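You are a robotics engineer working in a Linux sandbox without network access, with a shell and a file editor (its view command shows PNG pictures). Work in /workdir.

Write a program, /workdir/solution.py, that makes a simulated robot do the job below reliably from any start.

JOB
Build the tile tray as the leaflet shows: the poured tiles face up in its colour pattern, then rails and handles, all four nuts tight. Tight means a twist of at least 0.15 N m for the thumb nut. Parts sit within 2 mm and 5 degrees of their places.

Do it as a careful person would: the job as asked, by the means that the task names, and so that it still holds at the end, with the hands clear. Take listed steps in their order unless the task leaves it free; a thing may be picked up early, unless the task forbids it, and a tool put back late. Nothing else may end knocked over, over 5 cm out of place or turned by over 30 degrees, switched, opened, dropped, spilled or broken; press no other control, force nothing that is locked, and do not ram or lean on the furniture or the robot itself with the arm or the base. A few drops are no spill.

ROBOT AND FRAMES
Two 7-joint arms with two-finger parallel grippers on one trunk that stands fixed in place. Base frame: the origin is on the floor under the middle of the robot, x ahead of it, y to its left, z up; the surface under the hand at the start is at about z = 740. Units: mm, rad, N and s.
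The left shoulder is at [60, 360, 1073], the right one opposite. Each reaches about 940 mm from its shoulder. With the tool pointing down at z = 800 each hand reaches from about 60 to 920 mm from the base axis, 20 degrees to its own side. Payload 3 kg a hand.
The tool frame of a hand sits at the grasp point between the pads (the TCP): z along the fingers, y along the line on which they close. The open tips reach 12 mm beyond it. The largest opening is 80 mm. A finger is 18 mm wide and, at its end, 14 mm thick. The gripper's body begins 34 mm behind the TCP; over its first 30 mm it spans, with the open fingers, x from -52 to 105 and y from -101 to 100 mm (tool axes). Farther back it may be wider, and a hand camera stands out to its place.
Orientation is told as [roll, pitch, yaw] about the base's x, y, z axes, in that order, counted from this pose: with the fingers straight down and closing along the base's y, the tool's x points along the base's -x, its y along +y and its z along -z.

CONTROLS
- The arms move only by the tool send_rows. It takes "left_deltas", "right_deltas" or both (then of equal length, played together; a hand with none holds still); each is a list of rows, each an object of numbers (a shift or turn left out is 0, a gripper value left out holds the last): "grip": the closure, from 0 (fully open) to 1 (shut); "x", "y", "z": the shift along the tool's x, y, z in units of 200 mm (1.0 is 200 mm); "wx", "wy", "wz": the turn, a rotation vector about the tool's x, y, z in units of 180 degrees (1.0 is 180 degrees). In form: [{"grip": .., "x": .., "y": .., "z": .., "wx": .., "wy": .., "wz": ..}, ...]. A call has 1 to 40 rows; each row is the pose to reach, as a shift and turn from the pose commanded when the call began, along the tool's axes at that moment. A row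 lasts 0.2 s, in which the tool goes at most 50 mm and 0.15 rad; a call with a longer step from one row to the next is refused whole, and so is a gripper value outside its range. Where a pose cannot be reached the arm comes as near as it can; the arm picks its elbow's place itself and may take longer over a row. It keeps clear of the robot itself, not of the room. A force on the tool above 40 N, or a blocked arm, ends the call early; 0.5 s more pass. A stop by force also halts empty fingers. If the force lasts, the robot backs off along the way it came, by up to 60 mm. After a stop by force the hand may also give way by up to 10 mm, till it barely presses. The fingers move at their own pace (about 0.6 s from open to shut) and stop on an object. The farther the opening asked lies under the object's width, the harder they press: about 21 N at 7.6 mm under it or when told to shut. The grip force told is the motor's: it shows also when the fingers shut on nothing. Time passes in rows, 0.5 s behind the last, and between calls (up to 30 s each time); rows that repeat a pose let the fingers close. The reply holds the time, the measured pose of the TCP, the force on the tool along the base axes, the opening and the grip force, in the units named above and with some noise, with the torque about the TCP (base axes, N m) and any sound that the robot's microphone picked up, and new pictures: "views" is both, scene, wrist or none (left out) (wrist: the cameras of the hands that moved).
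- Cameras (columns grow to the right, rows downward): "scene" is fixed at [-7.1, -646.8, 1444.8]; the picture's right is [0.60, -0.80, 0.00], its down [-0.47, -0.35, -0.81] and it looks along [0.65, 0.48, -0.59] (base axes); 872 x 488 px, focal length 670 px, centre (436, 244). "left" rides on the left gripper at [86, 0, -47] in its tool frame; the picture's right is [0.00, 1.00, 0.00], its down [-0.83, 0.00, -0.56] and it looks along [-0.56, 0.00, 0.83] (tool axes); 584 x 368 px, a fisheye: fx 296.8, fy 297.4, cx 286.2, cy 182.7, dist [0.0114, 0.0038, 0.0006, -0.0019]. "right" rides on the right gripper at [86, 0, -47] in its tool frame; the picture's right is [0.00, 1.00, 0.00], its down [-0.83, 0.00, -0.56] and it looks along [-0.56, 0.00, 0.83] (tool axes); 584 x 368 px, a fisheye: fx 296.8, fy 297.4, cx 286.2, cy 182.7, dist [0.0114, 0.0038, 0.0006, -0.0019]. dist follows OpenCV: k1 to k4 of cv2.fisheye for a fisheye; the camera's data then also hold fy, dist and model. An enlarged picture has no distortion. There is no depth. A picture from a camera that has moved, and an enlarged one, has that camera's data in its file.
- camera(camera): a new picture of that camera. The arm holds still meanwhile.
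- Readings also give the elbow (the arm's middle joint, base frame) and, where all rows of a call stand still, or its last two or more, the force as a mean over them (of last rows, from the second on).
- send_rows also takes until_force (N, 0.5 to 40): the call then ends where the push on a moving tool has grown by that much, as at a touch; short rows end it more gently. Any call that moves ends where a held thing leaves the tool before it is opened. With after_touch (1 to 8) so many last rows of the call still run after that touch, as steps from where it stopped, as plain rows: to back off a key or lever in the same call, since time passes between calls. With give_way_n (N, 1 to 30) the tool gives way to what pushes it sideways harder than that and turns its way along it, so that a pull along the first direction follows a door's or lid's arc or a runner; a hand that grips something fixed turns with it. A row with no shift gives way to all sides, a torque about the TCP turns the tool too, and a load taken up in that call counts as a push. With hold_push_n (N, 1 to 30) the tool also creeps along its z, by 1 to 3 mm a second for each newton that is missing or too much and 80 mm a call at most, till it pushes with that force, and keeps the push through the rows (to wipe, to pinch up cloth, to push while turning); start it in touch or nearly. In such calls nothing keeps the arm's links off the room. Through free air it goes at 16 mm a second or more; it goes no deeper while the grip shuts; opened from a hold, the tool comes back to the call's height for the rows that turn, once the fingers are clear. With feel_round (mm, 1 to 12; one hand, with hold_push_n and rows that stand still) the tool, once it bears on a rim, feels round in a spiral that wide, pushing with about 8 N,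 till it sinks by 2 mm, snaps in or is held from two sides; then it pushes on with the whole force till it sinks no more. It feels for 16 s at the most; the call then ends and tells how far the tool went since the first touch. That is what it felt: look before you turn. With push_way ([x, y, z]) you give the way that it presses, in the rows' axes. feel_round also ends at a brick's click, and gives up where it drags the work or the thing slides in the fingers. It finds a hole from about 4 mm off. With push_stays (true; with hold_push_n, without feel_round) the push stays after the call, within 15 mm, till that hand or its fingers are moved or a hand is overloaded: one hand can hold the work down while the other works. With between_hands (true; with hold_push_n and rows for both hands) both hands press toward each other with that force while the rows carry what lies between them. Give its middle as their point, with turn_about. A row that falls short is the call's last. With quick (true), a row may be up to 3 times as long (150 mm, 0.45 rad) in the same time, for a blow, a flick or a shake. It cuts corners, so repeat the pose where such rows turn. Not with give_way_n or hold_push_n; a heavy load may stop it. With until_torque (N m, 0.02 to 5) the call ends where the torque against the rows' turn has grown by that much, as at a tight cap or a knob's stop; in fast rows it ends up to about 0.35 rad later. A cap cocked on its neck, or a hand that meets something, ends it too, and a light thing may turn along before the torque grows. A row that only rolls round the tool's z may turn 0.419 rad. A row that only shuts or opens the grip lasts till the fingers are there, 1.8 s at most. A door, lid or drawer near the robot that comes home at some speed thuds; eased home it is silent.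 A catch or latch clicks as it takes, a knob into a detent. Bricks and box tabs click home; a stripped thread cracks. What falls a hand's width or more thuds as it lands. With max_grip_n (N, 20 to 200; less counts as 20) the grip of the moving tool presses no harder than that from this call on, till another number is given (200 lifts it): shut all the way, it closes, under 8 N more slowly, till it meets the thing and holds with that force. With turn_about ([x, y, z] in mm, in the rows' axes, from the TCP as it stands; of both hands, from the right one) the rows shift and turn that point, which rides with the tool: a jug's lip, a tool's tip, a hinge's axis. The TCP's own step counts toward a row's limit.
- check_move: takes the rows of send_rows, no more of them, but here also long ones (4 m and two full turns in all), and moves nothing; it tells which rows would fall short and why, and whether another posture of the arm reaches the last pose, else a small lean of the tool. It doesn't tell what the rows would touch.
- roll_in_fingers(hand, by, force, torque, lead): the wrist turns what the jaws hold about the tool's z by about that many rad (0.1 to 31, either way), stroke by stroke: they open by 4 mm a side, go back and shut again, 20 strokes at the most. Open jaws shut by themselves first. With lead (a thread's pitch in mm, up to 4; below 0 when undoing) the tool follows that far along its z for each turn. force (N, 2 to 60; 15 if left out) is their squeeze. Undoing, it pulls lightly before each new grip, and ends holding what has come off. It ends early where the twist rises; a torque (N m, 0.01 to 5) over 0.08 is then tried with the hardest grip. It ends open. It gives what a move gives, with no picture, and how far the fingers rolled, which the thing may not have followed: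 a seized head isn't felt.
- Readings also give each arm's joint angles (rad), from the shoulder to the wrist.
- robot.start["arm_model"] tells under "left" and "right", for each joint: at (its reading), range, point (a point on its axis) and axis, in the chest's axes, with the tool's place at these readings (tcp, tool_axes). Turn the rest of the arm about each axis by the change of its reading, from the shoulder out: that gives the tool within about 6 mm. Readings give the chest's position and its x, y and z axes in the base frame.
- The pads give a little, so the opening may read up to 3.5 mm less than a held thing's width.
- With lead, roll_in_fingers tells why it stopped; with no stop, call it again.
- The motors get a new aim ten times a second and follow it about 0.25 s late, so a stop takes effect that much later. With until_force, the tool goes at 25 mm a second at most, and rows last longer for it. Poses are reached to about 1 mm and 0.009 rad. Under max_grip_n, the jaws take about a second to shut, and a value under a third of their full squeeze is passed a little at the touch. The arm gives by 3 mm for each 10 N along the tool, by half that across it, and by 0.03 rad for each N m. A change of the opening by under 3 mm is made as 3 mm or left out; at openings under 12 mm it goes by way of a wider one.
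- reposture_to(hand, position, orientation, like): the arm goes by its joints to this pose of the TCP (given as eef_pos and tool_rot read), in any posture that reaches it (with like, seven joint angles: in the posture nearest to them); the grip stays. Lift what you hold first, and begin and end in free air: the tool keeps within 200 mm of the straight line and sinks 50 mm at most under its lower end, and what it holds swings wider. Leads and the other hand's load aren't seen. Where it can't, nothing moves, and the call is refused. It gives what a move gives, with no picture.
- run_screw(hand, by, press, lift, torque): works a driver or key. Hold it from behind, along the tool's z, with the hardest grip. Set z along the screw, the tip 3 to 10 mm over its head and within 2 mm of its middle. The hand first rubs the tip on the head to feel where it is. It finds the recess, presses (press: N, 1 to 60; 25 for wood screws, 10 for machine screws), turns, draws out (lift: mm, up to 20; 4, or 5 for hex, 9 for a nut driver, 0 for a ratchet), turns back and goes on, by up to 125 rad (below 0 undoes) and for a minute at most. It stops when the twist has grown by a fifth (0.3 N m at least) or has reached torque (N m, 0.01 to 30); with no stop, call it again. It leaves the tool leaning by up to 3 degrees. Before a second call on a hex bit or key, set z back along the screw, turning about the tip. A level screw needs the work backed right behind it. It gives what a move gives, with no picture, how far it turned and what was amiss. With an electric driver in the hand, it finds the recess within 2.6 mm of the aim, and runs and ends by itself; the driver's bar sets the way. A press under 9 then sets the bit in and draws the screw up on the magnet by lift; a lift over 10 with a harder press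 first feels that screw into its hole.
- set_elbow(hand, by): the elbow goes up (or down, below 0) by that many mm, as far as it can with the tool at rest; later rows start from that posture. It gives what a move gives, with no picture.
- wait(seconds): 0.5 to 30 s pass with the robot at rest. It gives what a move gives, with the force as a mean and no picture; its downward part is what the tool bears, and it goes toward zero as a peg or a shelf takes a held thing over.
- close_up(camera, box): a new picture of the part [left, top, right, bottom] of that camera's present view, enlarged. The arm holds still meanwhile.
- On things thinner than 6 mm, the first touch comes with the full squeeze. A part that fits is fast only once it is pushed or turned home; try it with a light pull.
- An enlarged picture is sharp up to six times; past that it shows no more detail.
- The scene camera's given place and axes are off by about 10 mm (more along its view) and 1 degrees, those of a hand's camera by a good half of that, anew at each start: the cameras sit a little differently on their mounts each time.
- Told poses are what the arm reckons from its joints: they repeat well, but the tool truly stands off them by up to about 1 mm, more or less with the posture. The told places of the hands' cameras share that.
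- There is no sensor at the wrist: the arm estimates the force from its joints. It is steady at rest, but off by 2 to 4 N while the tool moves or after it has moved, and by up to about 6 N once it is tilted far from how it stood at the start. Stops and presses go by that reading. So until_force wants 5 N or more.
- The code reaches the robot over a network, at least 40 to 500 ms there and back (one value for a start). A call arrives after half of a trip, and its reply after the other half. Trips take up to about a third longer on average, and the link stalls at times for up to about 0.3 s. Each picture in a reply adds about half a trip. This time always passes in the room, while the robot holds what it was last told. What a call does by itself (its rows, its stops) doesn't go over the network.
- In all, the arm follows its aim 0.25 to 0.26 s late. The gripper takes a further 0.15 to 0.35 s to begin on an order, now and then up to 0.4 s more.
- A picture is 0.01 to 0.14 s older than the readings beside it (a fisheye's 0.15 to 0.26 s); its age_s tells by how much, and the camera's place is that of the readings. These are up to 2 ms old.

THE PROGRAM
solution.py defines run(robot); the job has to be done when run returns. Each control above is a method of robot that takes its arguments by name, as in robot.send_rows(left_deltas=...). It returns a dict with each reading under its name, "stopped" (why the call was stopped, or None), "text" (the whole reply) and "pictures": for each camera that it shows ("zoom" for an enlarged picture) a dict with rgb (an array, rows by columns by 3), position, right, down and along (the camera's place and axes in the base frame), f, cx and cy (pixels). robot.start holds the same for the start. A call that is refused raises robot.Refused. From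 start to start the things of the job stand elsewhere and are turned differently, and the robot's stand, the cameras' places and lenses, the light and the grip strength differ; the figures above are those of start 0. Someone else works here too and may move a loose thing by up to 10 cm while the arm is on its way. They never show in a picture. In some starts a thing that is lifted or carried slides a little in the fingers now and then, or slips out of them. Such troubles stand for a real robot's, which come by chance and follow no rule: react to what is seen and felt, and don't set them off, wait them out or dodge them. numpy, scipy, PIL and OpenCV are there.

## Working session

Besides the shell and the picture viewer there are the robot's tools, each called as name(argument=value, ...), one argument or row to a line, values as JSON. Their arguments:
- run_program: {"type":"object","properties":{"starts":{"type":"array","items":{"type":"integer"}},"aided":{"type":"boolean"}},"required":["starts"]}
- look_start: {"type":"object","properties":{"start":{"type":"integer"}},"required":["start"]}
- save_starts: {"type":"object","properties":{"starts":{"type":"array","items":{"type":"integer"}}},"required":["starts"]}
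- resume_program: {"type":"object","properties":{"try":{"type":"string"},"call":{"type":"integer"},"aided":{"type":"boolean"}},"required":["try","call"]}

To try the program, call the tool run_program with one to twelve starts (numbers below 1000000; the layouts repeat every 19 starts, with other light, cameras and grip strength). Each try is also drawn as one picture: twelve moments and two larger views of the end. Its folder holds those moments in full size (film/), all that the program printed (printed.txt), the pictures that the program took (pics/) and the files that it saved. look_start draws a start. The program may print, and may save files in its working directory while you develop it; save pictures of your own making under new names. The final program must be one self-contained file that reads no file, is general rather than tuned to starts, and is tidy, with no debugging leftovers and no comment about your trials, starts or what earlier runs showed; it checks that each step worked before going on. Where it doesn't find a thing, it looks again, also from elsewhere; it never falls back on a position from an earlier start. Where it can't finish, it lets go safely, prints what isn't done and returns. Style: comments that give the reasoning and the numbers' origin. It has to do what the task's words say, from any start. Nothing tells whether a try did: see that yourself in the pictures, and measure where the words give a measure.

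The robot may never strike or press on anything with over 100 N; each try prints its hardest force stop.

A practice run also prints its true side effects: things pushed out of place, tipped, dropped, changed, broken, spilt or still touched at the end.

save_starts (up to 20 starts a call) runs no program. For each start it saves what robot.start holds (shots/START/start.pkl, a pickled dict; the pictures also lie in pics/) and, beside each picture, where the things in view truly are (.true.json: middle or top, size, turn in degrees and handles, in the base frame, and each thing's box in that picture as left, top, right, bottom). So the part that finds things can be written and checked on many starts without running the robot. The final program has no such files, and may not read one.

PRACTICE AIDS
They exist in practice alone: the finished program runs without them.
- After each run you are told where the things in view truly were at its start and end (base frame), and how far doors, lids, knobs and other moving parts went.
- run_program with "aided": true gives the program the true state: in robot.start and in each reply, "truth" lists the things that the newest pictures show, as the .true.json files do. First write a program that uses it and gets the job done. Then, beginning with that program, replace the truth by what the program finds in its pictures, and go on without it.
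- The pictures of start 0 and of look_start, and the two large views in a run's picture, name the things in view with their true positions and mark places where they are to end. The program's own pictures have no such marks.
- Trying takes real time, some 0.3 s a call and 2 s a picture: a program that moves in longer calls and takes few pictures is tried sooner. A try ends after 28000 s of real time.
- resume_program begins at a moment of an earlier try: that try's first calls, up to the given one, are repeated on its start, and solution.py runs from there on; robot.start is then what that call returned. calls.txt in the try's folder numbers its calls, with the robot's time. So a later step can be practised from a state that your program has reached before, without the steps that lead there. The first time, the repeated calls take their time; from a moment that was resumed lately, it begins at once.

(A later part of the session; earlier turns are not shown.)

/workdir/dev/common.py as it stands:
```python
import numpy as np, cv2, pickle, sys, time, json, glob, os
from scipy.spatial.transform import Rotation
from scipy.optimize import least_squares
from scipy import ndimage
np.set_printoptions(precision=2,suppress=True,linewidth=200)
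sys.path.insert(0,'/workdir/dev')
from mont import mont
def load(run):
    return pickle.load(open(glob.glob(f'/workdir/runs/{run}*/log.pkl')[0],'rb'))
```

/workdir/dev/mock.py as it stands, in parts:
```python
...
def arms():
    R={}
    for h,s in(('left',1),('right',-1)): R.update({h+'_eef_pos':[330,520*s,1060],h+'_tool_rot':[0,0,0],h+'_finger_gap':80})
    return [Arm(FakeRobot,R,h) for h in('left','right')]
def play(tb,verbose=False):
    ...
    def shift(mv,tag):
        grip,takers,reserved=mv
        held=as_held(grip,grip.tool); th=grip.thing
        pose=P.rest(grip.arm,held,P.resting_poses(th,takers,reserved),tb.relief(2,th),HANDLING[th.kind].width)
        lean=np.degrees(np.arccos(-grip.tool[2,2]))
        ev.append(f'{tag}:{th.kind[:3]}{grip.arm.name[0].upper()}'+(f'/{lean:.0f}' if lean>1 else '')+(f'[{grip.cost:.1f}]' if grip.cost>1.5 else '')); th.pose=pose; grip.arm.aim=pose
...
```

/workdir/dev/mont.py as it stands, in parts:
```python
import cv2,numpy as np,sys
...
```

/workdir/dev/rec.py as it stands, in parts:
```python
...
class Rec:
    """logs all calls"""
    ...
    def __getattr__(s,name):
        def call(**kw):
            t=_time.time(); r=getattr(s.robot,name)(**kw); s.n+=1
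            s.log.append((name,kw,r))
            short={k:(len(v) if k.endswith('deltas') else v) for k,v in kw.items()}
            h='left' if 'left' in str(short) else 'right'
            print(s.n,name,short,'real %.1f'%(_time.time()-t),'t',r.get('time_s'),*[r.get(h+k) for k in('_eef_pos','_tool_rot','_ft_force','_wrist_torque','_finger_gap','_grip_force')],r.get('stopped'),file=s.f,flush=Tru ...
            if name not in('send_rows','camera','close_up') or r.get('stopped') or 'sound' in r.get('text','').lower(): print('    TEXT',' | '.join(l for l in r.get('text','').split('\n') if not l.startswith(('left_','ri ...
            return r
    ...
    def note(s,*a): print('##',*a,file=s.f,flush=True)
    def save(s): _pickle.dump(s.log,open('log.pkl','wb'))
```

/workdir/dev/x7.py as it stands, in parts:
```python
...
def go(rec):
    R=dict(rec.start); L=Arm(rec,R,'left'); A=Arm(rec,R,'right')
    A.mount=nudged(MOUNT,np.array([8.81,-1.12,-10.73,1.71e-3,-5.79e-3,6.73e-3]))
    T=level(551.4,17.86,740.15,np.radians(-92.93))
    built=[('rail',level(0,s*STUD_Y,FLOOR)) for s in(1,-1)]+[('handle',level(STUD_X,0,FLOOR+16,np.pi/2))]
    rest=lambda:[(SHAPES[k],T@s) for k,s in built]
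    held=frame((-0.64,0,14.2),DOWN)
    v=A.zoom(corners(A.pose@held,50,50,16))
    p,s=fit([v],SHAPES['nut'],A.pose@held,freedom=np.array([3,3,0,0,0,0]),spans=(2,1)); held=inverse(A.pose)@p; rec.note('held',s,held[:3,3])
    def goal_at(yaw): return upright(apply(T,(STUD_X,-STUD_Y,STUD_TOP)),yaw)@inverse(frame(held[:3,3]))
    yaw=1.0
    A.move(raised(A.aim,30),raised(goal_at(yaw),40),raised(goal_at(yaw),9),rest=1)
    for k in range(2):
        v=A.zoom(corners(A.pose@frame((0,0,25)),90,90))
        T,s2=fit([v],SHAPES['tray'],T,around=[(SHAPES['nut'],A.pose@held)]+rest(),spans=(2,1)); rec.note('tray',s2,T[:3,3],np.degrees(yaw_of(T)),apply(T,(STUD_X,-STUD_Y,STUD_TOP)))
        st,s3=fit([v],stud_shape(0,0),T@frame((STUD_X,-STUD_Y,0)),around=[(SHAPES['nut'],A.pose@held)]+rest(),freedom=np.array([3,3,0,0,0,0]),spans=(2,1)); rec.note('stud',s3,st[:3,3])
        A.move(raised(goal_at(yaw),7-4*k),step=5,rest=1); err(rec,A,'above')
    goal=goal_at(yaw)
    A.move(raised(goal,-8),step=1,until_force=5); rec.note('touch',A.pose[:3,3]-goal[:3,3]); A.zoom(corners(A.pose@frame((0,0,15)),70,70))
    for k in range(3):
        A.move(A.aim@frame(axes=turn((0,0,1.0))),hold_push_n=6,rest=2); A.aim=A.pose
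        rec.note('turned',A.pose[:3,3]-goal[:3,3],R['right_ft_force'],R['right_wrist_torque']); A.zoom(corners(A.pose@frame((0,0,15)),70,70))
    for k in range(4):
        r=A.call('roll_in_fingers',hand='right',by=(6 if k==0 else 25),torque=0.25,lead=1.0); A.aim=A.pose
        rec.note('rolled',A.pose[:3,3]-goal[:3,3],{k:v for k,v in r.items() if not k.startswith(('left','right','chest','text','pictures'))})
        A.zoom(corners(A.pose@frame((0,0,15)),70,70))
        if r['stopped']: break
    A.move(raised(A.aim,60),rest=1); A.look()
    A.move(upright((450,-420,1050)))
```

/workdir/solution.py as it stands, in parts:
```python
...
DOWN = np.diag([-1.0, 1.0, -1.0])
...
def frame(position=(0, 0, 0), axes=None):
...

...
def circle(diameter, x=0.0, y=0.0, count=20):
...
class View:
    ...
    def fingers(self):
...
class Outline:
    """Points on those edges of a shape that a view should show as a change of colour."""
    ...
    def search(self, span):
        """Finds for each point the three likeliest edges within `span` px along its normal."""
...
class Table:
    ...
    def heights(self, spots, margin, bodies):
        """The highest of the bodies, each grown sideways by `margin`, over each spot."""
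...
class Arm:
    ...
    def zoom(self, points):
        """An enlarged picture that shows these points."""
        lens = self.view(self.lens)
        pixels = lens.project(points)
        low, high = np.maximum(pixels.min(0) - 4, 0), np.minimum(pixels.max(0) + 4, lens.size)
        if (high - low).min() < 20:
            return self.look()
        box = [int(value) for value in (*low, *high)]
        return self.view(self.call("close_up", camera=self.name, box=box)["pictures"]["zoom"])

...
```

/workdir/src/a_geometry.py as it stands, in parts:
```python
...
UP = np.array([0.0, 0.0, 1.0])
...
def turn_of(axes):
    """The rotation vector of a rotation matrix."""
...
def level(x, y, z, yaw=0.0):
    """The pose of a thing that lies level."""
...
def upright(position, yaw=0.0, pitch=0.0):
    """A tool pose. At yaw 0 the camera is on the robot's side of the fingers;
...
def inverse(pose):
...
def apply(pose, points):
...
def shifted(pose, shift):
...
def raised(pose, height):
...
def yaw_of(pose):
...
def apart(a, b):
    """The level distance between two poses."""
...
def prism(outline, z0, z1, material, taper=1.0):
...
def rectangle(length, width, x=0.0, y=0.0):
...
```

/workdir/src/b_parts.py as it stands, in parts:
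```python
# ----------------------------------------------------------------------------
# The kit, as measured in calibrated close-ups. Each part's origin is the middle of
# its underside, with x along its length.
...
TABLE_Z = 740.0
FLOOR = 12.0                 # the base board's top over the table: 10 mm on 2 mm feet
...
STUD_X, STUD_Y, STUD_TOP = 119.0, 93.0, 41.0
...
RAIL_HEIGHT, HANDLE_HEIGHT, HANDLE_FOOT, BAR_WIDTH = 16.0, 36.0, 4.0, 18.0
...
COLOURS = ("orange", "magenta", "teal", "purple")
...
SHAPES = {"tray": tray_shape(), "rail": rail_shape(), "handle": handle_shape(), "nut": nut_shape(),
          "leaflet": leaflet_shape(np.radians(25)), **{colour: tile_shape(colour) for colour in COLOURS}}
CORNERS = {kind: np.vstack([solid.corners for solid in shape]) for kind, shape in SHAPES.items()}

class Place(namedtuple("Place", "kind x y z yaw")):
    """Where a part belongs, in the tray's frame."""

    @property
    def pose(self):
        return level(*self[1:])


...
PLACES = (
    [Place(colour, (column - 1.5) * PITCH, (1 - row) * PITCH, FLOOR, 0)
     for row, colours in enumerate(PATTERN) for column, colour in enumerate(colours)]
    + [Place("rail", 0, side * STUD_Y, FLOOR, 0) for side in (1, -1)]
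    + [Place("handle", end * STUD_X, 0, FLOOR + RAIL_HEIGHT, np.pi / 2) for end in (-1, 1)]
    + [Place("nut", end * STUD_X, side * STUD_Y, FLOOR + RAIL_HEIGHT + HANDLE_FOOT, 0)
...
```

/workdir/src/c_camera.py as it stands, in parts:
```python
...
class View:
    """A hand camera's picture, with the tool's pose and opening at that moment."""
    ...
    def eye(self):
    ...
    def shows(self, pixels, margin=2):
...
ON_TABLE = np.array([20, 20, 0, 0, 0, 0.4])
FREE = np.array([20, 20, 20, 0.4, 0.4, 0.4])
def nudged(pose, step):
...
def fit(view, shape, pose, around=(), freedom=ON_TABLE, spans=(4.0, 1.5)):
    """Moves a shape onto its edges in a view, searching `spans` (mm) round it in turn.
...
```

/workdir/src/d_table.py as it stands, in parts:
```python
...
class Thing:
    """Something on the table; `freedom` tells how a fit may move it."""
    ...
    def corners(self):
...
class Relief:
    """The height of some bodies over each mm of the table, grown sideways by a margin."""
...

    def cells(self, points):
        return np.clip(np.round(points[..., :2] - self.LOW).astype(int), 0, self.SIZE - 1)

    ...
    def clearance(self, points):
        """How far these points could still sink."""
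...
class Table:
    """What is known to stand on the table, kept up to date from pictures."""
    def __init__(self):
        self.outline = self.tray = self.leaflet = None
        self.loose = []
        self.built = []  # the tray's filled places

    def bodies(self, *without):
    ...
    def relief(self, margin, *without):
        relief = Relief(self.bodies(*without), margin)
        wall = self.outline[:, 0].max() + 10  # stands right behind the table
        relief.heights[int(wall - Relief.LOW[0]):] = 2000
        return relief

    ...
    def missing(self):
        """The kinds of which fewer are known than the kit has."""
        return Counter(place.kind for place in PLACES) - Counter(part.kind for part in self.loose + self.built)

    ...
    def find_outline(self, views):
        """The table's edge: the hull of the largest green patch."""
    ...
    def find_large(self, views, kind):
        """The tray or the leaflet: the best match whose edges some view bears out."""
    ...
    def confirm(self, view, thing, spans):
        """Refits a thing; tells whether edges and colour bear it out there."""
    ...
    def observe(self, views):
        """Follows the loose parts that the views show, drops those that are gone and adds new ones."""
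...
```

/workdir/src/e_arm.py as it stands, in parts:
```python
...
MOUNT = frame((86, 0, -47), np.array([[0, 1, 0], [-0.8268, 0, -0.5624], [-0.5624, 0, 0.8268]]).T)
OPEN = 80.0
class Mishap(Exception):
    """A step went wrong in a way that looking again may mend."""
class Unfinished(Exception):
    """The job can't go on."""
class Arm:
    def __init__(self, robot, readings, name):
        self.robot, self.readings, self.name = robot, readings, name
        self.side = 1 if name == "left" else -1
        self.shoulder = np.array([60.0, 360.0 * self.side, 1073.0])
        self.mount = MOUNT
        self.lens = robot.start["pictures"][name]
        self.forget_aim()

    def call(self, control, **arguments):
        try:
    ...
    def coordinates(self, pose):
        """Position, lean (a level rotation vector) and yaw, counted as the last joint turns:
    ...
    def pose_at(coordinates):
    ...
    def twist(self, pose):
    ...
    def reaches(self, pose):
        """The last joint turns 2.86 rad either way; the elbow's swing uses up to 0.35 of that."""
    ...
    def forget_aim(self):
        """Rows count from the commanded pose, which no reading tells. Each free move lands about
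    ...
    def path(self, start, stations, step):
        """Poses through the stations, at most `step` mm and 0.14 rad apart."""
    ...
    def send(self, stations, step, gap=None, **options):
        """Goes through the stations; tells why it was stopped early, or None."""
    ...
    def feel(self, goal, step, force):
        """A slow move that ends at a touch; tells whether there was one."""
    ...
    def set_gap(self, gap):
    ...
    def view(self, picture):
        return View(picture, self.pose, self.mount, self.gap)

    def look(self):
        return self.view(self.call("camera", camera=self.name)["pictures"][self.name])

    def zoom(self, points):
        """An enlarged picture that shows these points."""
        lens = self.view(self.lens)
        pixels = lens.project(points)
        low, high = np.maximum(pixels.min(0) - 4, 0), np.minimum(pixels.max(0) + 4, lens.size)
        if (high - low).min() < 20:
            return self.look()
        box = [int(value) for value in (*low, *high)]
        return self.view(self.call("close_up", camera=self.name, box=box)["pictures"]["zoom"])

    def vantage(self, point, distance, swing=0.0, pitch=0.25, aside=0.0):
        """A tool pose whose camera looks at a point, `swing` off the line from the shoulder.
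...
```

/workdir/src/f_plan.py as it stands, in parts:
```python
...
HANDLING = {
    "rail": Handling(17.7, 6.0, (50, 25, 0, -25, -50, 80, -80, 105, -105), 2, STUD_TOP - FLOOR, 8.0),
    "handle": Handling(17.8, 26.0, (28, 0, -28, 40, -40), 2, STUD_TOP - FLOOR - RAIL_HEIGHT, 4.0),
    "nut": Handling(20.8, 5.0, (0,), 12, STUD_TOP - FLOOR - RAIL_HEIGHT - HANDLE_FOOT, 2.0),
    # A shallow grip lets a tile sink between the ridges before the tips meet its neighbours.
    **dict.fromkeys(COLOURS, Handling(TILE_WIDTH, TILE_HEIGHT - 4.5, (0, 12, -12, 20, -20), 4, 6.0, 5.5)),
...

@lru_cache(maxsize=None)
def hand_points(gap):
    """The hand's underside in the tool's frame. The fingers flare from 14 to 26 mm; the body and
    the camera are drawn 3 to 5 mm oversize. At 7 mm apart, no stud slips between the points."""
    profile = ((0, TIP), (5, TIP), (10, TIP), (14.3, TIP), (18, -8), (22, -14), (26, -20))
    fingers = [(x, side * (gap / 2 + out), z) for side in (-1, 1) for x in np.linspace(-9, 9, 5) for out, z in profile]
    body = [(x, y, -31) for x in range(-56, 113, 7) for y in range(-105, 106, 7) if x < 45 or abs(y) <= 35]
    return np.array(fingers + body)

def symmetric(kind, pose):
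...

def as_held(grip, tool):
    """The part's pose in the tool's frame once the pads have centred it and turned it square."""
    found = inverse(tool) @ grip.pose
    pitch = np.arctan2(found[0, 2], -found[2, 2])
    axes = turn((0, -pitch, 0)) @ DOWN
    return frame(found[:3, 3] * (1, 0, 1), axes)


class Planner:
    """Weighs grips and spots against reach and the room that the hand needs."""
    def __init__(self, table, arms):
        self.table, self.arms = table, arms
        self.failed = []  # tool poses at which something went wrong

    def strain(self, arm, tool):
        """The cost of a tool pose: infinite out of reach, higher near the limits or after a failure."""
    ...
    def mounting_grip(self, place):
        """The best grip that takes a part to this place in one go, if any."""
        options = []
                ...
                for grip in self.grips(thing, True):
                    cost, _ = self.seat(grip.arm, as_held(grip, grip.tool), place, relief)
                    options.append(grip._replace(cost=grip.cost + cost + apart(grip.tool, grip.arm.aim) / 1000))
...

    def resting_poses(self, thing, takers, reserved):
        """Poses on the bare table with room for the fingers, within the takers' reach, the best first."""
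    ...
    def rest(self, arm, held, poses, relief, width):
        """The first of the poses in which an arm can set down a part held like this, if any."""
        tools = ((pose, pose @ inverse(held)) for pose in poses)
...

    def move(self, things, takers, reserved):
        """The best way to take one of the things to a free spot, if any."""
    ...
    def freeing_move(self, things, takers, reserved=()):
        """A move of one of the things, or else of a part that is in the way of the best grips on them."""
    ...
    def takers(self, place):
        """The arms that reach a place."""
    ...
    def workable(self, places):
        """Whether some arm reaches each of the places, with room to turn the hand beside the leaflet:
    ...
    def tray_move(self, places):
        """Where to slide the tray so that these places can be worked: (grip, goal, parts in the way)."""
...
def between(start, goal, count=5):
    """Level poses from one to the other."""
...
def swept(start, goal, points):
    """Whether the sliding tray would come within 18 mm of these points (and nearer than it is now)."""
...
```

```bash
cd /workdir; cat > src/g_job.py <<'E'


# ----------------------------------------------------------------------------
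# The job
# ----------------------------------------------------------------------------

# Tool poses (x, y to the arm's own side, z, pitch) from which the two cameras see the whole table,
# and further ones for when something isn't found.
SURVEY = ((700, 250, 1070, 0.1), (600, 430, 1070, 0.2), (470, 270, 1070, 0.25))
SEARCH = ((780, 480, 1000, 0.15), (600, 60, 1060, 0.35), (450, 500, 1000, 0.3), (420, 80, 1000, 0.3))
# Views of the tray for calibrating a camera: (swing, pitch, aside), as varied as the reach allows.
CALIBRATION = ((0.8, 0.05, 70), (0.1, 0.35, -100), (-0.1, 0.25, 100), (-0.8, 0.05, -70))

CLOSE = np.array([20, 20, 0.7, 0, 0, 0.4])          # a close-up also shows the arm's error in height
GRIPPED = np.array([1.5, 0.3, 0.7, 0.004, 0.015, 0.008])  # the pads leave a held part little freedom
SLID = np.array([8, 1, 8, 0.01, 0.2, 0.02])
PLACED = np.array([5, 5, 3, 0.1, 0.1, 0.1])


def box(pose, length, width, height):
    return apply(pose, list(itertools.product((-length / 2, length / 2), (-width / 2, width / 2), (0, height))))


def displacement(kind, first, second):
    """How far a part's corners lie apart between two poses."""
    return float(np.linalg.norm(apply(first, CORNERS[kind]) - apply(second, CORNERS[kind]), axis=1).max())


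def hand_eye(tools, sightings, tray):
    """The camera's mount with which all sightings of the level tray agree best, and their
    misfit in units of a sighting's noise (0.3 mm, 1.2 mrad)."""
    def misfits(values):
        mount, back = nudged(MOUNT, values[:6]), inverse(nudged(tray, np.array([*values[6:9], 0, 0, values[9]])))
        errors = [back @ tool @ mount @ sighting for tool, sighting in zip(tools, sightings)]
        return np.array([values[8] / 0.4, *np.ravel([[e[:3, 3] / 0.3, turn_of(e[:3, :3]) / 0.0012] for e in errors])])

    result = least_squares(misfits, np.zeros(10), x_scale=[1, 1, 1, 0.01, 0.01, 0.01, 1, 1, 1, 0.01])
    return nudged(MOUNT, result.x[:6]), np.sqrt(np.mean(result.fun ** 2))


class Job:
    def __init__(self, robot):
        readings = dict(robot.start)
        self.arms = [Arm(robot, readings, name) for name in ("left", "right")]
        self.table = Table()
        self.planner = Planner(self.table, self.arms)

    # -- getting about

    def travel(self, arm, goal, gap=None):
        """Sends the other arm home, then this one to a pose."""
        for other in self.arms:
            if other is not arm and apart(other.aim, other.home) > 20:
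                self.route(other, other.home)
        self.route(arm, goal, gap)

    def route(self, arm, goal, gap=None):
        """Up, across and down: as low as is safe, so that a slipping part doesn't fall far,
        and rather round the leaflet than over it."""
        relief = self.table.relief(12)
        if apart(arm.aim, goal) > 40:  # someone may have put a part in the way since the last look
            np.maximum(relief.heights, TABLE_Z + HANDLE_HEIGHT, out=relief.heights)
        points = hand_points(round(max(arm.gap, gap or 0)))
        if arm.thing:
            points = np.vstack([points, apply(arm.held, Thing(arm.thing.kind, np.eye(4)).points)])
        middle = arm.pose_at((arm.coordinates(arm.aim) + arm.coordinates(goal)) / 2)
        options = []
        for detour in (0, 80, 160, 240):
            stations = [shifted(middle, (-detour, 0, 0)), goal] if detour else [goal]
            if not detour or arm.reaches(stations[0]) and stations[0][0, 3] > 330:
                poses = [arm.aim, *arm.path(arm.aim, stations, 15)]
                height = 10 + max(pose[2, 3] - relief.clearance(apply(pose, points)) for pose in poses)
                options.append((max(height, min(arm.aim[2, 3], goal[2, 3])) + detour / 4, height, stations))
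        _, height, stations = min(options, key=lambda option: option[0])
        lifted = [raised(pose, max(height - pose[2, 3], 0)) for pose in (arm.aim, *stations)]
        # Each corner is given twice: the arm follows late and would cut it.
        first = [lifted[0]] * 2 if height > arm.aim[2, 3] + 1 else []
        last = [lifted[-1], goal] if height > goal[2, 3] + 1 else []
        arm.move(*first, *lifted[1:], *last, goal, gap=gap)

    # -- looking

    def pictures(self, spots):
        """Views of the table from both sides, with the fingers nearly shut to hide little."""
        views = []
        for arm in sorted(self.arms, key=lambda arm: -apart(arm.aim, arm.home)):
            for x, y, z, pitch in spots:
                self.travel(arm, upright((x, y * arm.side, z), 0, pitch), None if arm.thing else 14)
                views.append((arm, arm.look()))
        return views

    def find_ground(self, views):
        """Finds the table, the leaflet and the tray."""
        table = self.table
        table.find_outline(views)
        if table.outline is None:
            raise Mishap("the table wasn't found")
        table.leaflet = table.find_large(views, "leaflet") or table.leaflet
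        table.tray = table.find_large(views, "tray") or table.tray
        if not (table.leaflet and table.tray):
            raise Mishap("the tray or the leaflet wasn't found")

    def calibrate(self, arm):
        """The cameras sit up to 10 mm and a degree off their told mounts; the tray serves as a target."""
        tools, sightings, tray = [], [], self.table.tray.pose
        for swing, pitch, aside in CALIBRATION:
            self.travel(arm, arm.vantage(tray[:3, 3] + UP * FLOOR, 290, swing, pitch, aside), 14)
            view = arm.zoom(box(tray, 280, 230, STUD_TOP))
            pose, _ = fit(view, SHAPES["tray"], tray, spans=(16, 8))
            pose, support = fit(view, SHAPES["tray"], pose, freedom=FREE, spans=(6, 3, 1.5, 1))
            if support > 0.5:
                tools.append(view.tool)
                sightings.append(inverse(view.pose) @ pose)
        mount, misfit = hand_eye(tools, sightings, tray) if len(tools) > 2 else (None, np.inf)
        note('calibrate', arm.name, len(tools), misfit, None if mount is None else (inverse(MOUNT) @ mount)[:3, 3])  # dbg
        if misfit > 3.5:
            raise Mishap(f"the views of the {arm.name} camera don't agree")
        arm.mount = mount

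    def get_bearings(self):
        for attempt in range(3):
            try:
                views = self.pictures(SURVEY + SEARCH[:2 * attempt])
                self.find_ground([view for _, view in views])
                for arm in reversed(self.arms):
                    self.calibrate(arm)
                for arm, view in views:
                    view.pose = view.tool @ arm.mount
                self.find_ground([view for _, view in views])
                self.table.observe([view for _, view in views])
                return
            except Mishap as mishap:
                trouble = mishap
                note('bearings', mishap)  # dbg
        raise Unfinished(trouble)

    def survey(self, spots=SURVEY):
        """Looks over the whole table again."""
        table, views = self.table, [view for _, view in self.pictures(spots)]
        tray = table.find_large(views, "tray")
        if tray:  # once parts are in, only one of its two symmetric poses is the right one
            pose = max(symmetric("tray", tray.pose), key=lambda pose: pose[:3, 0] @ table.tray.pose[:3, 0])
            if displacement("tray", pose, table.tray.pose) > 4:
                note('tray moved', displacement("tray", pose, table.tray.pose))  # dbg
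                table.tray.pose = pose
        table.observe(views)
        note('survey', tray is not None, dict(table.missing()))  # dbg

    def glance(self, arm):
        """Brings the parts under a hand up to date."""
        missing = self.table.missing()
        self.table.observe([arm.look()])
        if self.table.missing() - missing:
            raise Mishap(f"a part is no longer where it was: {dict(self.table.missing() - missing)}")

    def measure_tray(self, view, *others):
        """Refits the tray in a close-up; `others` are bodies in the picture that aren't on the table."""
        tray = self.table.tray
        around = [*self.table.bodies(tray), *others]
        start = level(*tray.pose[:2, 3], TABLE_Z, yaw_of(tray.pose))
        for spans in ((3, 1.5, 1), (9, 4, 1.5, 1)):
            pose, support = fit(view, SHAPES["tray"], start, around, CLOSE, spans)
            note('  tray', support, pose[:3, 3], np.degrees(yaw_of(pose)), 'moved', displacement("tray", pose, tray.pose))  # dbg
            if support > 0.55:
                tray.pose = pose
                return
        raise Mishap("the tray isn't where it was")

    def measure_held(self, arm, view):
        """Refits the part in the fingers; tells how far it has slid."""
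        kind, before, around = arm.thing.kind, view.tool @ arm.held, self.table.bodies()
        round_ = np.array([1, 1, 1, 0, 0, 0]) if kind == "nut" else 1  # a nut's outline hardly shows its tilt
        pose, support = fit(view, SHAPES[kind], before, around, SLID * round_, (5, 2, 1))
        slide = displacement(kind, before, pose)
        note('  held loose', support, slide, *dpose(before, pose))  # dbg
        if slide < 2:
            pose, support = fit(view, SHAPES[kind], before, around, GRIPPED * round_, (2, 1))
            note('  held tight', support, *dpose(before, pose))  # dbg
        if support < 0.25:
            raise Mishap(f"the {kind} part doesn't show in the fingers")
        arm.held = inverse(view.tool) @ pose
        return slide

    # -- handling parts

    def close_on(self, arm, tool, opening, width):
        """Comes down round a thing and shuts the fingers."""
        arm.set_gap(opening)
        arm.move(raised(tool, 20), step=30)
        self.planner.trying = tool
        if arm.feel(tool, 8, 9) and arm.pose[2, 3] > tool[2, 3] + 2:
            raise Mishap("the fingers met something on their way down")
        gripped_at = arm.pose
        arm.set_gap(0)
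        if not width - 4.5 < arm.gap < width + 2:  # the pads give by up to 3.5 mm
            raise Mishap(f"the fingers shut to {arm.gap} mm on a thing {width} mm wide")
        return gripped_at

    def pick(self, grip):
        arm, thing, table = grip.arm, grip.thing, self.table
        handling, way = HANDLING[thing.kind], inverse(grip.pose) @ grip.tool
        note('pick', thing.kind, arm.name, thing.pose[:3, 3], 'cost', grip.cost, 'lean', np.degrees(np.arccos(-way[2, 2])))  # dbg
        self.planner.trying = grip.tool
        self.travel(arm, raised(grip.tool, 110 if handling.symmetry == 2 else 75), OPEN)
        self.glance(arm)
        if thing not in table.loose or apart(thing.pose, grip.pose) > 15:
            raise Mishap("the part has been moved")
        view = arm.zoom(thing.corners + 0.4 * (thing.corners - thing.corners.mean(0)) * (handling.symmetry > 2))
        if thing.freedom is ON_TABLE:
            thing.freedom = CLOSE
        found = table.confirm(view, thing, (3, 1.5, 1))
        note('  part', found, thing.pose[:3, 3], np.degrees(yaw_of(thing.pose)), 'moved', (thing.pose - grip.pose)[:3, 3])  # dbg
        if thing.freedom is CLOSE:
            thing.freedom = ON_TABLE
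        if not found:
            raise Mishap("the part doesn't show clearly from close by")
        pose = max(symmetric(thing.kind, thing.pose), key=lambda pose: pose[:3, 0] @ grip.pose[:3, 0])
        tool = pose @ way
        opening = self.planner.opening(table.relief(1, thing), tool, handling.width)
        if opening is None:
            raise Mishap("there is no room for the fingers")
        arm.held = as_held(pose, self.close_on(arm, tool, opening, handling.width))
        arm.thing = thing
        table.loose.remove(thing)
        table.in_hand.append(thing)
        arm.move(raised(tool, 35), raised(tool, 35), step=15)
        self.measure_held(arm, arm.zoom(box(arm.pose @ arm.held, *(CORNERS[thing.kind].max(0) * (2, 2, 1) + (16, 16, 0)))))

    def let_go(self, arm, slack):
        """Opens the fingers; returns the part, posed where it was."""
        thing, arm.thing = arm.thing, None
        thing.pose = arm.pose @ arm.held
        self.table.in_hand.remove(thing)
        arm.set_gap(HANDLING[thing.kind].width + 2 * slack)
        return thing

    def set_down(self, arm, takers, reserved=()):
        """Lays the held part on a free spot."""
        planner, table, thing = self.planner, self.table, arm.thing
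        width = HANDLING[thing.kind].width
        for _ in range(3):
            thing.pose = arm.pose @ arm.held
            pose = planner.rest(arm, arm.held, planner.resting_poses(thing, takers, reserved), table.relief(2), width)
            if pose is None:
                raise Unfinished("there is no free spot on the table")
            if apart(pose @ inverse(arm.held), arm.aim) < 30 and arm.aim[2, 3] > pose[2, 3] + 70:
                break
            self.travel(arm, raised(pose @ inverse(arm.held), 70))
            table.observe([arm.look()])
            if table.relief(12).clearance(Thing(thing.kind, pose).points) > -1:
                break
        note('set down', thing.kind, pose[:3, 3])  # dbg
        tool = pose @ inverse(arm.held)
        self.travel(arm, raised(tool, 16))
        arm.feel(raised(tool, -1), 6, 6)
        self.let_go(arm, 4)
        thing.pose, thing.freedom = level(*thing.pose[:2, 3], TABLE_Z, yaw_of(thing.pose)), ON_TABLE
        table.loose.append(thing)
        arm.move(raised(arm.aim, 30))

    def shift(self, move):
        if move is None:
            raise Mishap("a part can't be gripped where it lies")
        self.pick(move.grip)
        self.set_down(move.grip.arm, move.takers, move.reserved)

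    def slide_tray(self, places):
        """One step toward a spot where the arms reach all of these places."""
        table = self.table
        grip, goal, in_the_way = self.planner.tray_move(places)
        note('tray move', goal[:3, 3], np.degrees(yaw_of(goal)), [thing.kind for thing in in_the_way])  # dbg
        if in_the_way:
            reserved = [(SHAPES["tray"], pose) for pose in between(table.tray.pose, goal)]
            self.shift(self.planner.freeing_move(in_the_way, self.arms, reserved))
            return
        arm, way = grip.arm, inverse(grip.pose) @ grip.tool
        self.planner.trying = grip.tool
        self.travel(arm, raised(grip.tool, 130), OPEN)
        self.glance(arm)
        self.measure_tray(arm.zoom(box(table.tray.pose, 270, 220, STUD_TOP)))
        if any(swept(table.tray.pose, goal, thing.points) for thing in table.loose):
            return
        self.close_on(arm, table.tray.pose @ way, grip.opening, BAR_WIDTH + 1)
        blocked = arm.send([pose @ way for pose in between(table.tray.pose, goal)[1:]], 8, until_force=20)
        table.tray.pose = arm.pose @ inverse(way)
        arm.set_gap(grip.opening)
        arm.move(raised(arm.aim, 130), raised(arm.aim, 130), step=30)
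        arm.set_gap(OPEN)
        self.measure_tray(arm.zoom(box(table.tray.pose, 290, 240, STUD_TOP)))
        if blocked:
            raise Mishap(blocked)

    # -- mounting

    def line_up(self, arm, place):
        """Brings the held part over its place, where one picture shows both; returns the
        tool's pose with the part seated."""
        table, handling = self.table, HANDLING[place.kind]
        for _ in range(3):
            _, seat = self.planner.seat(arm, arm.held, place, table.relief(2), leeway=3)
            if seat is None:
                raise Mishap("the part can't be mounted as it is held")
            way = inverse(table.tray.pose) @ seat
            self.planner.trying = seat @ inverse(arm.held)
            self.travel(arm, raised(seat @ inverse(arm.held), max(handling.entry + 14, 36 * (place.kind in COLOURS))))
            size = (200, 150) if handling.symmetry == 2 else (110, 110)
            view = arm.zoom(np.vstack([box(level(*arm.aim[:2, 3], seat[2, 3], yaw_of(seat)), *size, 0),
                                       apply(arm.pose @ arm.held, CORNERS[place.kind])]))
            slide = self.measure_held(arm, view)
            self.measure_tray(view, (SHAPES[place.kind], view.tool @ arm.held))
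            if slide < 2 and apart(table.tray.pose @ way, seat) < 4:
                break
        return table.tray.pose @ way @ inverse(arm.held)

    def lower(self, arm, place, tool):
        """Lowers a tile or a bar by feel till it may be let go; tells whether it got there."""
        handling = HANDLING[place.kind]
        drop = min(self.planner.drop(self.table.relief(2), place.kind, tool), handling.drop)
        arm.move(raised(tool, handling.entry + 4), step=20)
        arm.feel(raised(tool, drop), 5, 7)
        note('  lowered', drop, *dpose(raised(tool, drop), arm.pose, True))  # dbg
        if arm.pose[2, 3] > tool[2, 3] + drop + 2:
            return False
        # Each move lands with a new small error: a tile that hangs off centre gets another try.
        for _ in range(3 * (place.kind in COLOURS)):
            if apart(arm.pose, tool) < 0.6:
                break
            arm.move(raised(tool, drop + 3), raised(tool, drop), step=3)
            note('  again', *dpose(raised(tool, drop), arm.pose, True))  # dbg
        return True

    def start_nut(self, arm, place, tool):
        """Sets a nut on its stud. A centred one sinks 3 mm over the tip, one that misses under 1 mm."""
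        top = raised(tool, HANDLING["nut"].entry)
        arm.move(raised(top, 3), step=10)
        arm.feel(raised(top, -8), 1, 5)
        note('  nut', *dpose(top, arm.pose, True))  # dbg
        return arm.pose[2, 3] < top[2, 3] - 2 and apart(arm.pose, top) < 1.3

    def tighten(self, arm):
        """Runs the nut down its 6 turns of 1 mm thread, to twice the twist that counts as tight."""
        for _ in range(5):
            reply = arm.call("roll_in_fingers", hand=arm.name, by=25, torque=0.3, lead=1.0)
            arm.forget_aim()
            note('  rolled', reply.get('fingers rolled'), reply['stopped'], arm.pose[:3, 3])  # dbg
            if reply["stopped"]:
                return "twist" in reply["stopped"]
        return False

    def seated(self, arm, place):
        """Looks at a part just mounted; a bar from its side, where a raised end shows."""
        table, seat = self.table, self.table.tray.pose @ place.pose
        view_pose = raised(arm.aim, 60)
        if HANDLING[place.kind].symmetry == 2:
            poses = [upright(apply(pose, (0, 0, 130)), yaw_of(pose) + np.pi / 2) for pose in symmetric(place.kind, seat)]
            view_pose = min(poses, key=lambda pose: self.planner.strain(arm, pose) + arm.twist(pose))
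        arm.move(raised(arm.aim, 25), step=25)
        self.travel(arm, view_pose, OPEN)
        view = arm.zoom(box(seat, *(CORNERS[place.kind].max(0) * (2, 2, 1) + (70, 70, 0))))
        self.measure_tray(view, (SHAPES[place.kind], seat))
        seat = table.tray.pose @ place.pose
        freedom = PLACED * ((1, 1, 1, 0, 0, 0) if place.kind == "nut" else 1)
        pose, support = fit(view, SHAPES[place.kind], seat, table.bodies(), freedom, (4, 2, 1))
        note('  seated', support, displacement(place.kind, seat, pose), *dpose(seat, pose))  # dbg
        return True

    def mount(self, grip, place):
        arm = grip.arm
        self.pick(grip)
        for _ in range(4):
            tool = self.line_up(arm, place)
            if (self.start_nut if place.kind == "nut" else self.lower)(arm, place, tool):
                break
            arm.move(raised(tool, HANDLING[place.kind].entry + 10), step=10)
        else:
            raise Mishap("the part won't go into its place")
        if place.kind == "nut":
            tight = self.tighten(arm)
            self.table.tray.pose = shifted(self.table.tray.pose, (arm.pose - tool)[:3, 3] * (1, 1, 0))
        self.let_go(arm, 4 + 2 * (place.kind == "nut"))
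        if place.kind == "nut" and not tight:
            raise Mishap("the nut didn't come tight")
        if not self.seated(arm, place):
            raise Mishap("the part doesn't sit in its place")
        self.table.built.append(place)

    def advance(self, place):
        """One step toward filling a place."""
        table, planner = self.table, self.planner
        things = [thing for thing in table.loose if thing.kind == place.kind]
        if not things:
            self.survey(SEARCH)
            if not any(thing.kind == place.kind for thing in table.loose):
                raise Mishap(f"no {place.kind} part is to be seen")
            return
        open_places = [other for other in PLACES if other not in table.built]
        if not planner.workable(open_places):
            self.slide_tray(open_places)
        elif grip := planner.mounting_grip(place):
            self.mount(grip, place)
        else:
            self.shift(planner.freeing_move(things, planner.takers(place)))

    def recover(self):
        """Frees the hands and looks at everything anew."""
        for arm in self.arms:
            arm.call("wait", seconds=0.5)
            arm.forget_aim()
            if arm.thing and abs(arm.gap - HANDLING[arm.thing.kind].width + 1) < 4:
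                arm.move(raised(arm.aim, 35), step=15)
                self.set_down(arm, self.arms)
                continue
            if arm.thing:
                self.table.in_hand.remove(arm.thing)
                arm.thing = None
            elif arm.readings[arm.name + "_grip_force"] > 5 and arm.gap > 3:
                arm.set_gap(arm.gap + 8)
            if arm.aim[2, 3] < TABLE_Z + 120:
                arm.move(raised(arm.aim, 60), step=20)
        self.survey()

    def fill(self, place):
        note('=== PLACE', PLACES.index(place), place.kind)  # dbg
        trouble, mishaps = None, 0
        for _ in range(30):
            try:
                if trouble:
                    self.recover()
                    trouble = None
                self.planner.trying = None
                self.advance(place)
            except Mishap as mishap:
                trouble, mishaps = mishap, mishaps + 1
                print('mishap at', PLACES.index(place), place.kind, mishap)  # dbg
                note('!!! MISHAP', mishap)  # dbg
                if self.planner.trying is not None:
                    self.planner.failed.append(self.planner.trying)
            if place in self.table.built:
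                return
            if mishaps > 8:
                break
        raise Unfinished(trouble or "no way was found to bring the next part to its place")

    def retire(self):
        """Lays down what is still held and takes both hands away."""
        for arm in self.arms:
            try:
                if arm.thing:
                    self.set_down(arm, self.arms)
                self.route(arm, arm.home, OPEN)
            except (Mishap, Unfinished) as trouble:
                print(f"The {arm.name} hand couldn't be put away: {trouble}")


def run(robot):
    robot = Rec(robot)  # dbg
    job = Job(robot)
    robot.job = job  # dbg
    try:
        job.get_bearings()
        for place in PLACES:
            if place not in job.table.built:  # dbg
              job.fill(place)
    except Unfinished as trouble:
        left = Counter(place.kind for place in PLACES if place not in job.table.built)
        print(f"Not finished, since {trouble}. Still to be mounted: {dict(left)}")
    finally:  # dbg
        robot.save()  # dbg
    job.retire()
E
python3 - <<'E'
s=open('src/f_plan.py').read()
s=s.replace('''def as_held(grip, tool):''','''def as_held(pose, tool):''').replace("found = inverse(tool) @ grip.pose","found = inverse(tool) @ pose").replace("as_held(grip, grip.tool)","as_held(grip.pose, grip.tool)")
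s=s.replace('''        self.failed = []  # tool poses at which something went wrong
''','''        self.trying = None  # the tool pose at which a hand is at work
        self.failed = []    # those at which something went wrong
''')
open('src/f_plan.py','w').write(s)
s=open('dev/mock.py').read().replace("as_held(grip,grip.tool)","as_held(grip.pose,grip.tool)"); open('dev/mock.py','w').write(s)
s=open('src/e_arm.py').read()
s=s.replace('''        self.lens = robot.start["pictures"][name]
''','''        self.lens = robot.start["pictures"][name]
        self.home = upright((330, 520 * self.side, 1060))  # out of the other arm's way
        self.thing = self.held = None  # the part in the fingers, and its pose in the tool's frame
''')
s=s.replace('''        return View(picture, self.pose, self.mount, self.gap)
''','''        view = View(picture, self.pose, self.mount, self.gap)
        if self.thing:
            self.thing.pose = view.tool @ self.held
        return view
''')
s=s.replace('''        return self.view(self.call("camera", camera=self.name)["pictures"][self.name])
''','''        """The camera's whole picture, in which a held part counts as part of the hand."""
        view = self.view(self.call("camera", camera=self.name)["pictures"][self.name])
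        if self.thing:
            view.hand.append((masking_shape(self.thing.kind), self.thing.pose))
        return view
''')
s=s.replace("            return self.look()\n","            low, high = np.zeros(2), lens.size\n")
open('src/e_arm.py','w').write(s)
s=open('src/b_parts.py').read()
s=s.replace('''class Place(''','''@lru_cache(maxsize=None)
def masking_shape(kind):
    """A box, 4 mm oversize, that covers a held part in pictures."""
    length, width, height = CORNERS[kind].max(0)
    return [prism(rectangle(2 * length + 8, 2 * width + 8), -4, height + 4, "robot")]


class Place(''',1)
open('src/b_parts.py','w').write(s)
s=open('src/d_table.py').read()
s=s.replace("        self.loose = []\n","        self.loose, self.in_hand = [], []\n")
s=s.replace("        return Counter(place.kind for place in PLACES) - Counter(part.kind for part in self.loose + self.built)","        known = self.loose + self.in_hand + self.built\n        return Counter(place.kind for place in PLACES) - Counter(part.kind for part in known)")
s=s.replace('''        wall = self.outline[:, 0].max() + 10  # stands right behind the table
        relief.heights[int(wall - Relief.LOW[0]):] = 2000
''','''        if self.outline is not None:  # the wall stands right behind the table
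            relief.heights[int(self.outline[:, 0].max() + 10 - Relief.LOW[0]):] = 2000
''')
open('src/d_table.py','w').write(s)
E
```

```text
(no output)
```

```bash
cd /workdir; ls runs/014_start124 runs/014_start124/pics | head -30 | tr '\n' ' '; head -5 runs/014_start124/calls.txt; du -sh runs; df -h . | tail -1; cat runs/014_start124/pics/$(ls runs/014_start124/pics | grep json | tail -1) | head -c 600
```

```text
runs/014_start124: calls.txt film film.png log.pkl pics printed.txt solution.py trace.txt  runs/014_start124/pics: 000_left.json 000_left.png 000_right.json 000_right.png 000_scene.json 000_scene.png 002_left.json 002_left.png 004_left.json 004_left.png 007_right.json 007_right.png 010_right.json 010_right.png 012_zoom.json 012_zoom.png 015_zoom.json 015_zoom.png 017_zoom.json 1 2.3 s send_rows
2 2.5 s camera
3 5.0 s send_rows
4 5.2 s camera
5 8.2 s send_rows
838M	runs
/dev/vda        252G  2.3G   79G   3% /
{"position": [579.0, 167.6, 972.6], "right": [0.1095, 0.9939, 0.0007], "down": [0.7562, -0.0838, 0.649], "along": [0.6451, -0.0706, -0.7608], "f": 344.1, "cx": 444.4, "cy": 364.5, "age_s": 0.247}
```

```bash
cd /workdir; python3 - <<'E'
s=open('src/g_job.py').read()
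s=s.replace('''        if apart(arm.aim, goal) > 40:  # someone may have put a part in the way since the last look
            np.maximum(relief.heights, TABLE_Z + HANDLE_HEIGHT, out=relief.heights)
''','''        if self.table.leaflet is None:  # the tallest thing could then be anywhere
            relief.fill(CORNERS["leaflet"][:, 2].max() + 15)
        elif apart(arm.aim, goal) > 40:  # someone may have put a part in the way since the last look
            relief.fill(HANDLE_HEIGHT)
''')
s=s.replace('''        job.get_bearings()
''','''        if not robot.restore(job):  # dbg
          job.get_bearings()
''')
s=s.replace('''                self.planner.trying = None
''','''                self.planner.trying = None
                self.arms[0].robot.checkpoint(self)  # dbg
''')
s=s.replace("    robot.job = job  # dbg\n","")
s=s.replace('''    finally:  # dbg
        robot.save()  # dbg
    job.retire()
''','''    except Exception:  # dbg
        robot.save(); raise  # dbg
    job.retire()
    robot.save()  # dbg
''')
open('src/g_job.py','w').write(s)
s=open('src/d_table.py').read()
s=s.replace('''    def cells(self, points):''','''    def fill(self, height):
        np.maximum(self.heights, TABLE_Z + height, out=self.heights)

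    def cells(self, points):''')
open('src/d_table.py','w').write(s)
E
cat > dev/rec.py <<'E'

import time as _time, pickle as _pickle, base64 as _b64, sys as _sys
np.set_printoptions(precision=2,suppress=True,linewidth=200)
_OUT=[_sys.stdout]; RESUME=None; STOP_AFTER=None
def note(*a): print('##',*[('%.2f'%x if isinstance(x,(float,np.floating)) else x) for x in a],file=_OUT[0],flush=True)
def dpose(a,b,world=False):
    e=inverse(a)@b
    return (b-a)[:3,3] if world else e[:3,3],(turn_of(e[:3,:3])*1000).round()
def state_of(job):
    t=job.table; th=lambda x:None if x is None else (x.kind,x.pose.copy(),None if x.freedom is ON_TABLE else x.freedom)
    return dict(outline=t.outline,tray=th(t.tray),leaflet=th(t.leaflet),loose=[th(x) for x in t.loose],built=[PLACES.index(p) for p in t.built],
        arms=[dict(mount=a.mount,aim=a.aim,landings=a.landings,lens={k:v for k,v in a.lens.items() if k!='rgb'}) for a in job.arms],failed=list(job.planner.failed),
        readings={k:v for k,v in job.arms[0].readings.items() if k not in('pictures','text')})
def put_state(job,s):
    t=job.table; th=lambda x:Thing(x[0],x[1],ON_TABLE if x[2] is None else x[2])
    t.outline=s['outline']; t.tray=th(s['tray']); t.leaflet=th(s['leaflet']); t.loose=[th(x) for x in s['loose']]; t.built=[PLACES[i] for i in s['built']]
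    for a,d in zip(job.arms,s['arms']):
        a.__dict__.update(d); a.lens=dict(d['lens'],rgb=np.zeros((368,584,3),np.uint8))
    job.planner.failed=list(s['failed']); job.arms[0].readings.update(s['readings'])
def _slim(r):
    r=dict(r)
    if r.get('pictures'): r['pictures']={k:{a:b for a,b in v.items() if a!='rgb'} for k,v in r['pictures'].items()}
    return r
class Rec:
    def __init__(s,robot):
        s.robot=robot; s.start=dict(robot.start); s.Refused=robot.Refused; s.n=0; s.states={}; s.log={0:('start',{},_slim(s.start))}
        s.state=None; s.live=not hasattr(robot,'replaying'); s.t0=_time.time()
        if RESUME:
            s.n,s.state=RESUME if isinstance(RESUME,tuple) else _pickle.loads(_b64.b64decode(RESUME))
            s.start=dict(s.state['readings'],pictures={'left':None,'right':None})
        if s.live: _OUT[0]=open('trace.txt','w')
    def restore(s,job):
        if s.state: put_state(job,s.state)
        return bool(s.state)
    def checkpoint(s,job):
        s.states[s.n]=state_of(job); note('checkpoint',s.n,'real %.0f'%(_time.time()-s.t0)); s.save()
        if STOP_AFTER and len(job.table.built)>=STOP_AFTER: raise Unfinished('told to stop')
    def __getattr__(s,name):
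        def call(**kw):
            t=_time.time(); s.n+=1
            try: r=getattr(s.robot,name)(**kw)
            except s.Refused as e:
                s.log[s.n]=(name,kw,str(e)); note('REFUSED',name,e); raise
            s.log[s.n]=(name,kw,_slim(r))
            short=' '.join(f"{k[:5]}={len(v) if k.endswith('deltas') else v}" for k,v in kw.items())
            h='left' if 'left' in short else 'right'
            if s.live: print(s.n,name,short,'(%.1f)'%(_time.time()-t),*[r[k] for k in('time_s',*[h+k for k in('_eef_pos','_tool_rot','_ft_force','_finger_gap','_grip_force')],'stopped') if r.get(k) is not None],file=_OUT[0],flush=True)
            if s.live and (name not in('send_rows','camera','close_up','wait') or 'sound' in r.get('text','').lower()): print('    TEXT',' | '.join(l for l in r.get('text','').split('\n') if not l.startswith(('left_','right_','chest','time_s','left joints','right joints'))),file=_OUT[0],flush=True)
            return r
        return call
    def save(s):
        if s.live: _pickle.dump((s.log,s.states),open('log.pkl','wb'))
E
cat > dev/build.py <<'E'
import sys,glob,pickle,base64,re,os
def source(dev=True):
    s=''.join(open(f).read() for f in sorted(glob.glob('/workdir/src/*.py')))
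    if dev: return s+open('/workdir/dev/rec.py').read()
    out=[]; dedent=False
    for l in s.split('\n'):
        if l.endswith('# dbg'):
            dedent=l.split('#')[0].rstrip().endswith(':') and l.strip().startswith('if'); continue
        out.append(l[2:] if dedent else l); dedent=False
    return '\n'.join(out)
if __name__=='__main__':
    a=sys.argv[1:]; s=source(a[:1]!=['final'])
    for x in a:
        if x.startswith('resume='):
            run,n=x[7:].split(':'); states=pickle.load(open(glob.glob(f'/workdir/runs/{run}*/log.pkl')[0],'rb'))[1]
            s+=f'\nRESUME={base64.b64encode(pickle.dumps((int(n),states[int(n)])))!r}\n'
        if x.startswith('stop='): s+=f'\nSTOP_AFTER={x[5:]}\n'
        if x.startswith('with='): s+='\n'+open(x[5:]).read()
    compile(s,'solution.py','exec'); open('/workdir/solution.py','w').write(s)
E
cat > dev/lib.py <<'E'
import sys,glob
sys.path.insert(0,'/workdir/dev')
from common import *
from build import source
open('/tmp/all.py','w').write(source())
exec(compile(source(),'/tmp/all.py','exec'),globals())
def tool_of(r,h): return frame(r[h+'_eef_pos'],Rotation.from_euler('xyz',r[h+'_tool_rot']).as_matrix()@DOWN)
def views_of(log,mounts):
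    R={}; out={}
    for i,(n,kw,r) in enumerate(log):
        R.update(r)
        if n in('close_up','camera') and kw['camera']!='scene':
            h=kw['camera']; out[i]=View(r['pictures']['zoom' if n=='close_up' else h],tool_of(R,h),mounts[h],R[h+'_finger_gap']); out[i].arm=h
    return out
def overlay(v,items,around=(),k=2,search=True,im=None):
    if im is None: im=cv2.resize(v.rgb[...,::-1],None,fx=k,fy=k,interpolation=cv2.INTER_CUBIC)
    for shape,pose in items:
        o=Outline(v,shape,pose,[a for a in list(around)+list(items) if a[1] is not pose])
        if len(o)==0: continue
        o.search(4); ok=o.support(pose)
        for p,g in zip(o.pixels,ok): cv2.circle(im,tuple(np.round((p+0.5)*k*16-8).astype(int)),16,(0,255,0) if g else (0,0,255),-1,cv2.LINE_AA,4)
    return im
class Done(BaseException): pass
class Replay:
    """gives the logged replies of a run back"""
    replaying=True
    class Refused(Exception): pass
    def __init__(s,run,first=0,last=10**9):
        s.dir=glob.glob(f'/workdir/runs/{run}*/')[0]; s.log,s.states=pickle.load(open(s.dir+'log.pkl','rb')); s.n=first; s.last=last
        s.start=s.full(0) if first==0 else {}
    def full(s,n):
        r=dict(s.log[n][2])
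        if r.get('pictures'):
            r['pictures']={k:dict(v,rgb=cv2.imread(f'{s.dir}pics/{n:03d}_{k}.png')[...,::-1]) for k,v in r['pictures'].items()}
        return r
    def __getattr__(s,name):
        def call(**kw):
            s.n+=1
            if s.n>s.last or s.n not in s.log: raise Done('end')
            if s.log[s.n][0]!=name: raise Done(f'diverged at {s.n}: {name} for {s.log[s.n][0]}')
            if isinstance(s.log[s.n][2],str): raise s.Refused(s.log[s.n][2])
            return s.full(s.n)
        return call
def replay(name,first=0,last=10**9):
    global RESUME
    r=Replay(name,first,last); RESUME=(first,r.states[first]) if first else None
    try: run(r)
    except Done as e: print(e)
E
python3 dev/build.py && cd dev && python3 mock.py 0
```

```text
0 4s dragL[-14, 11]11[0.0]
```

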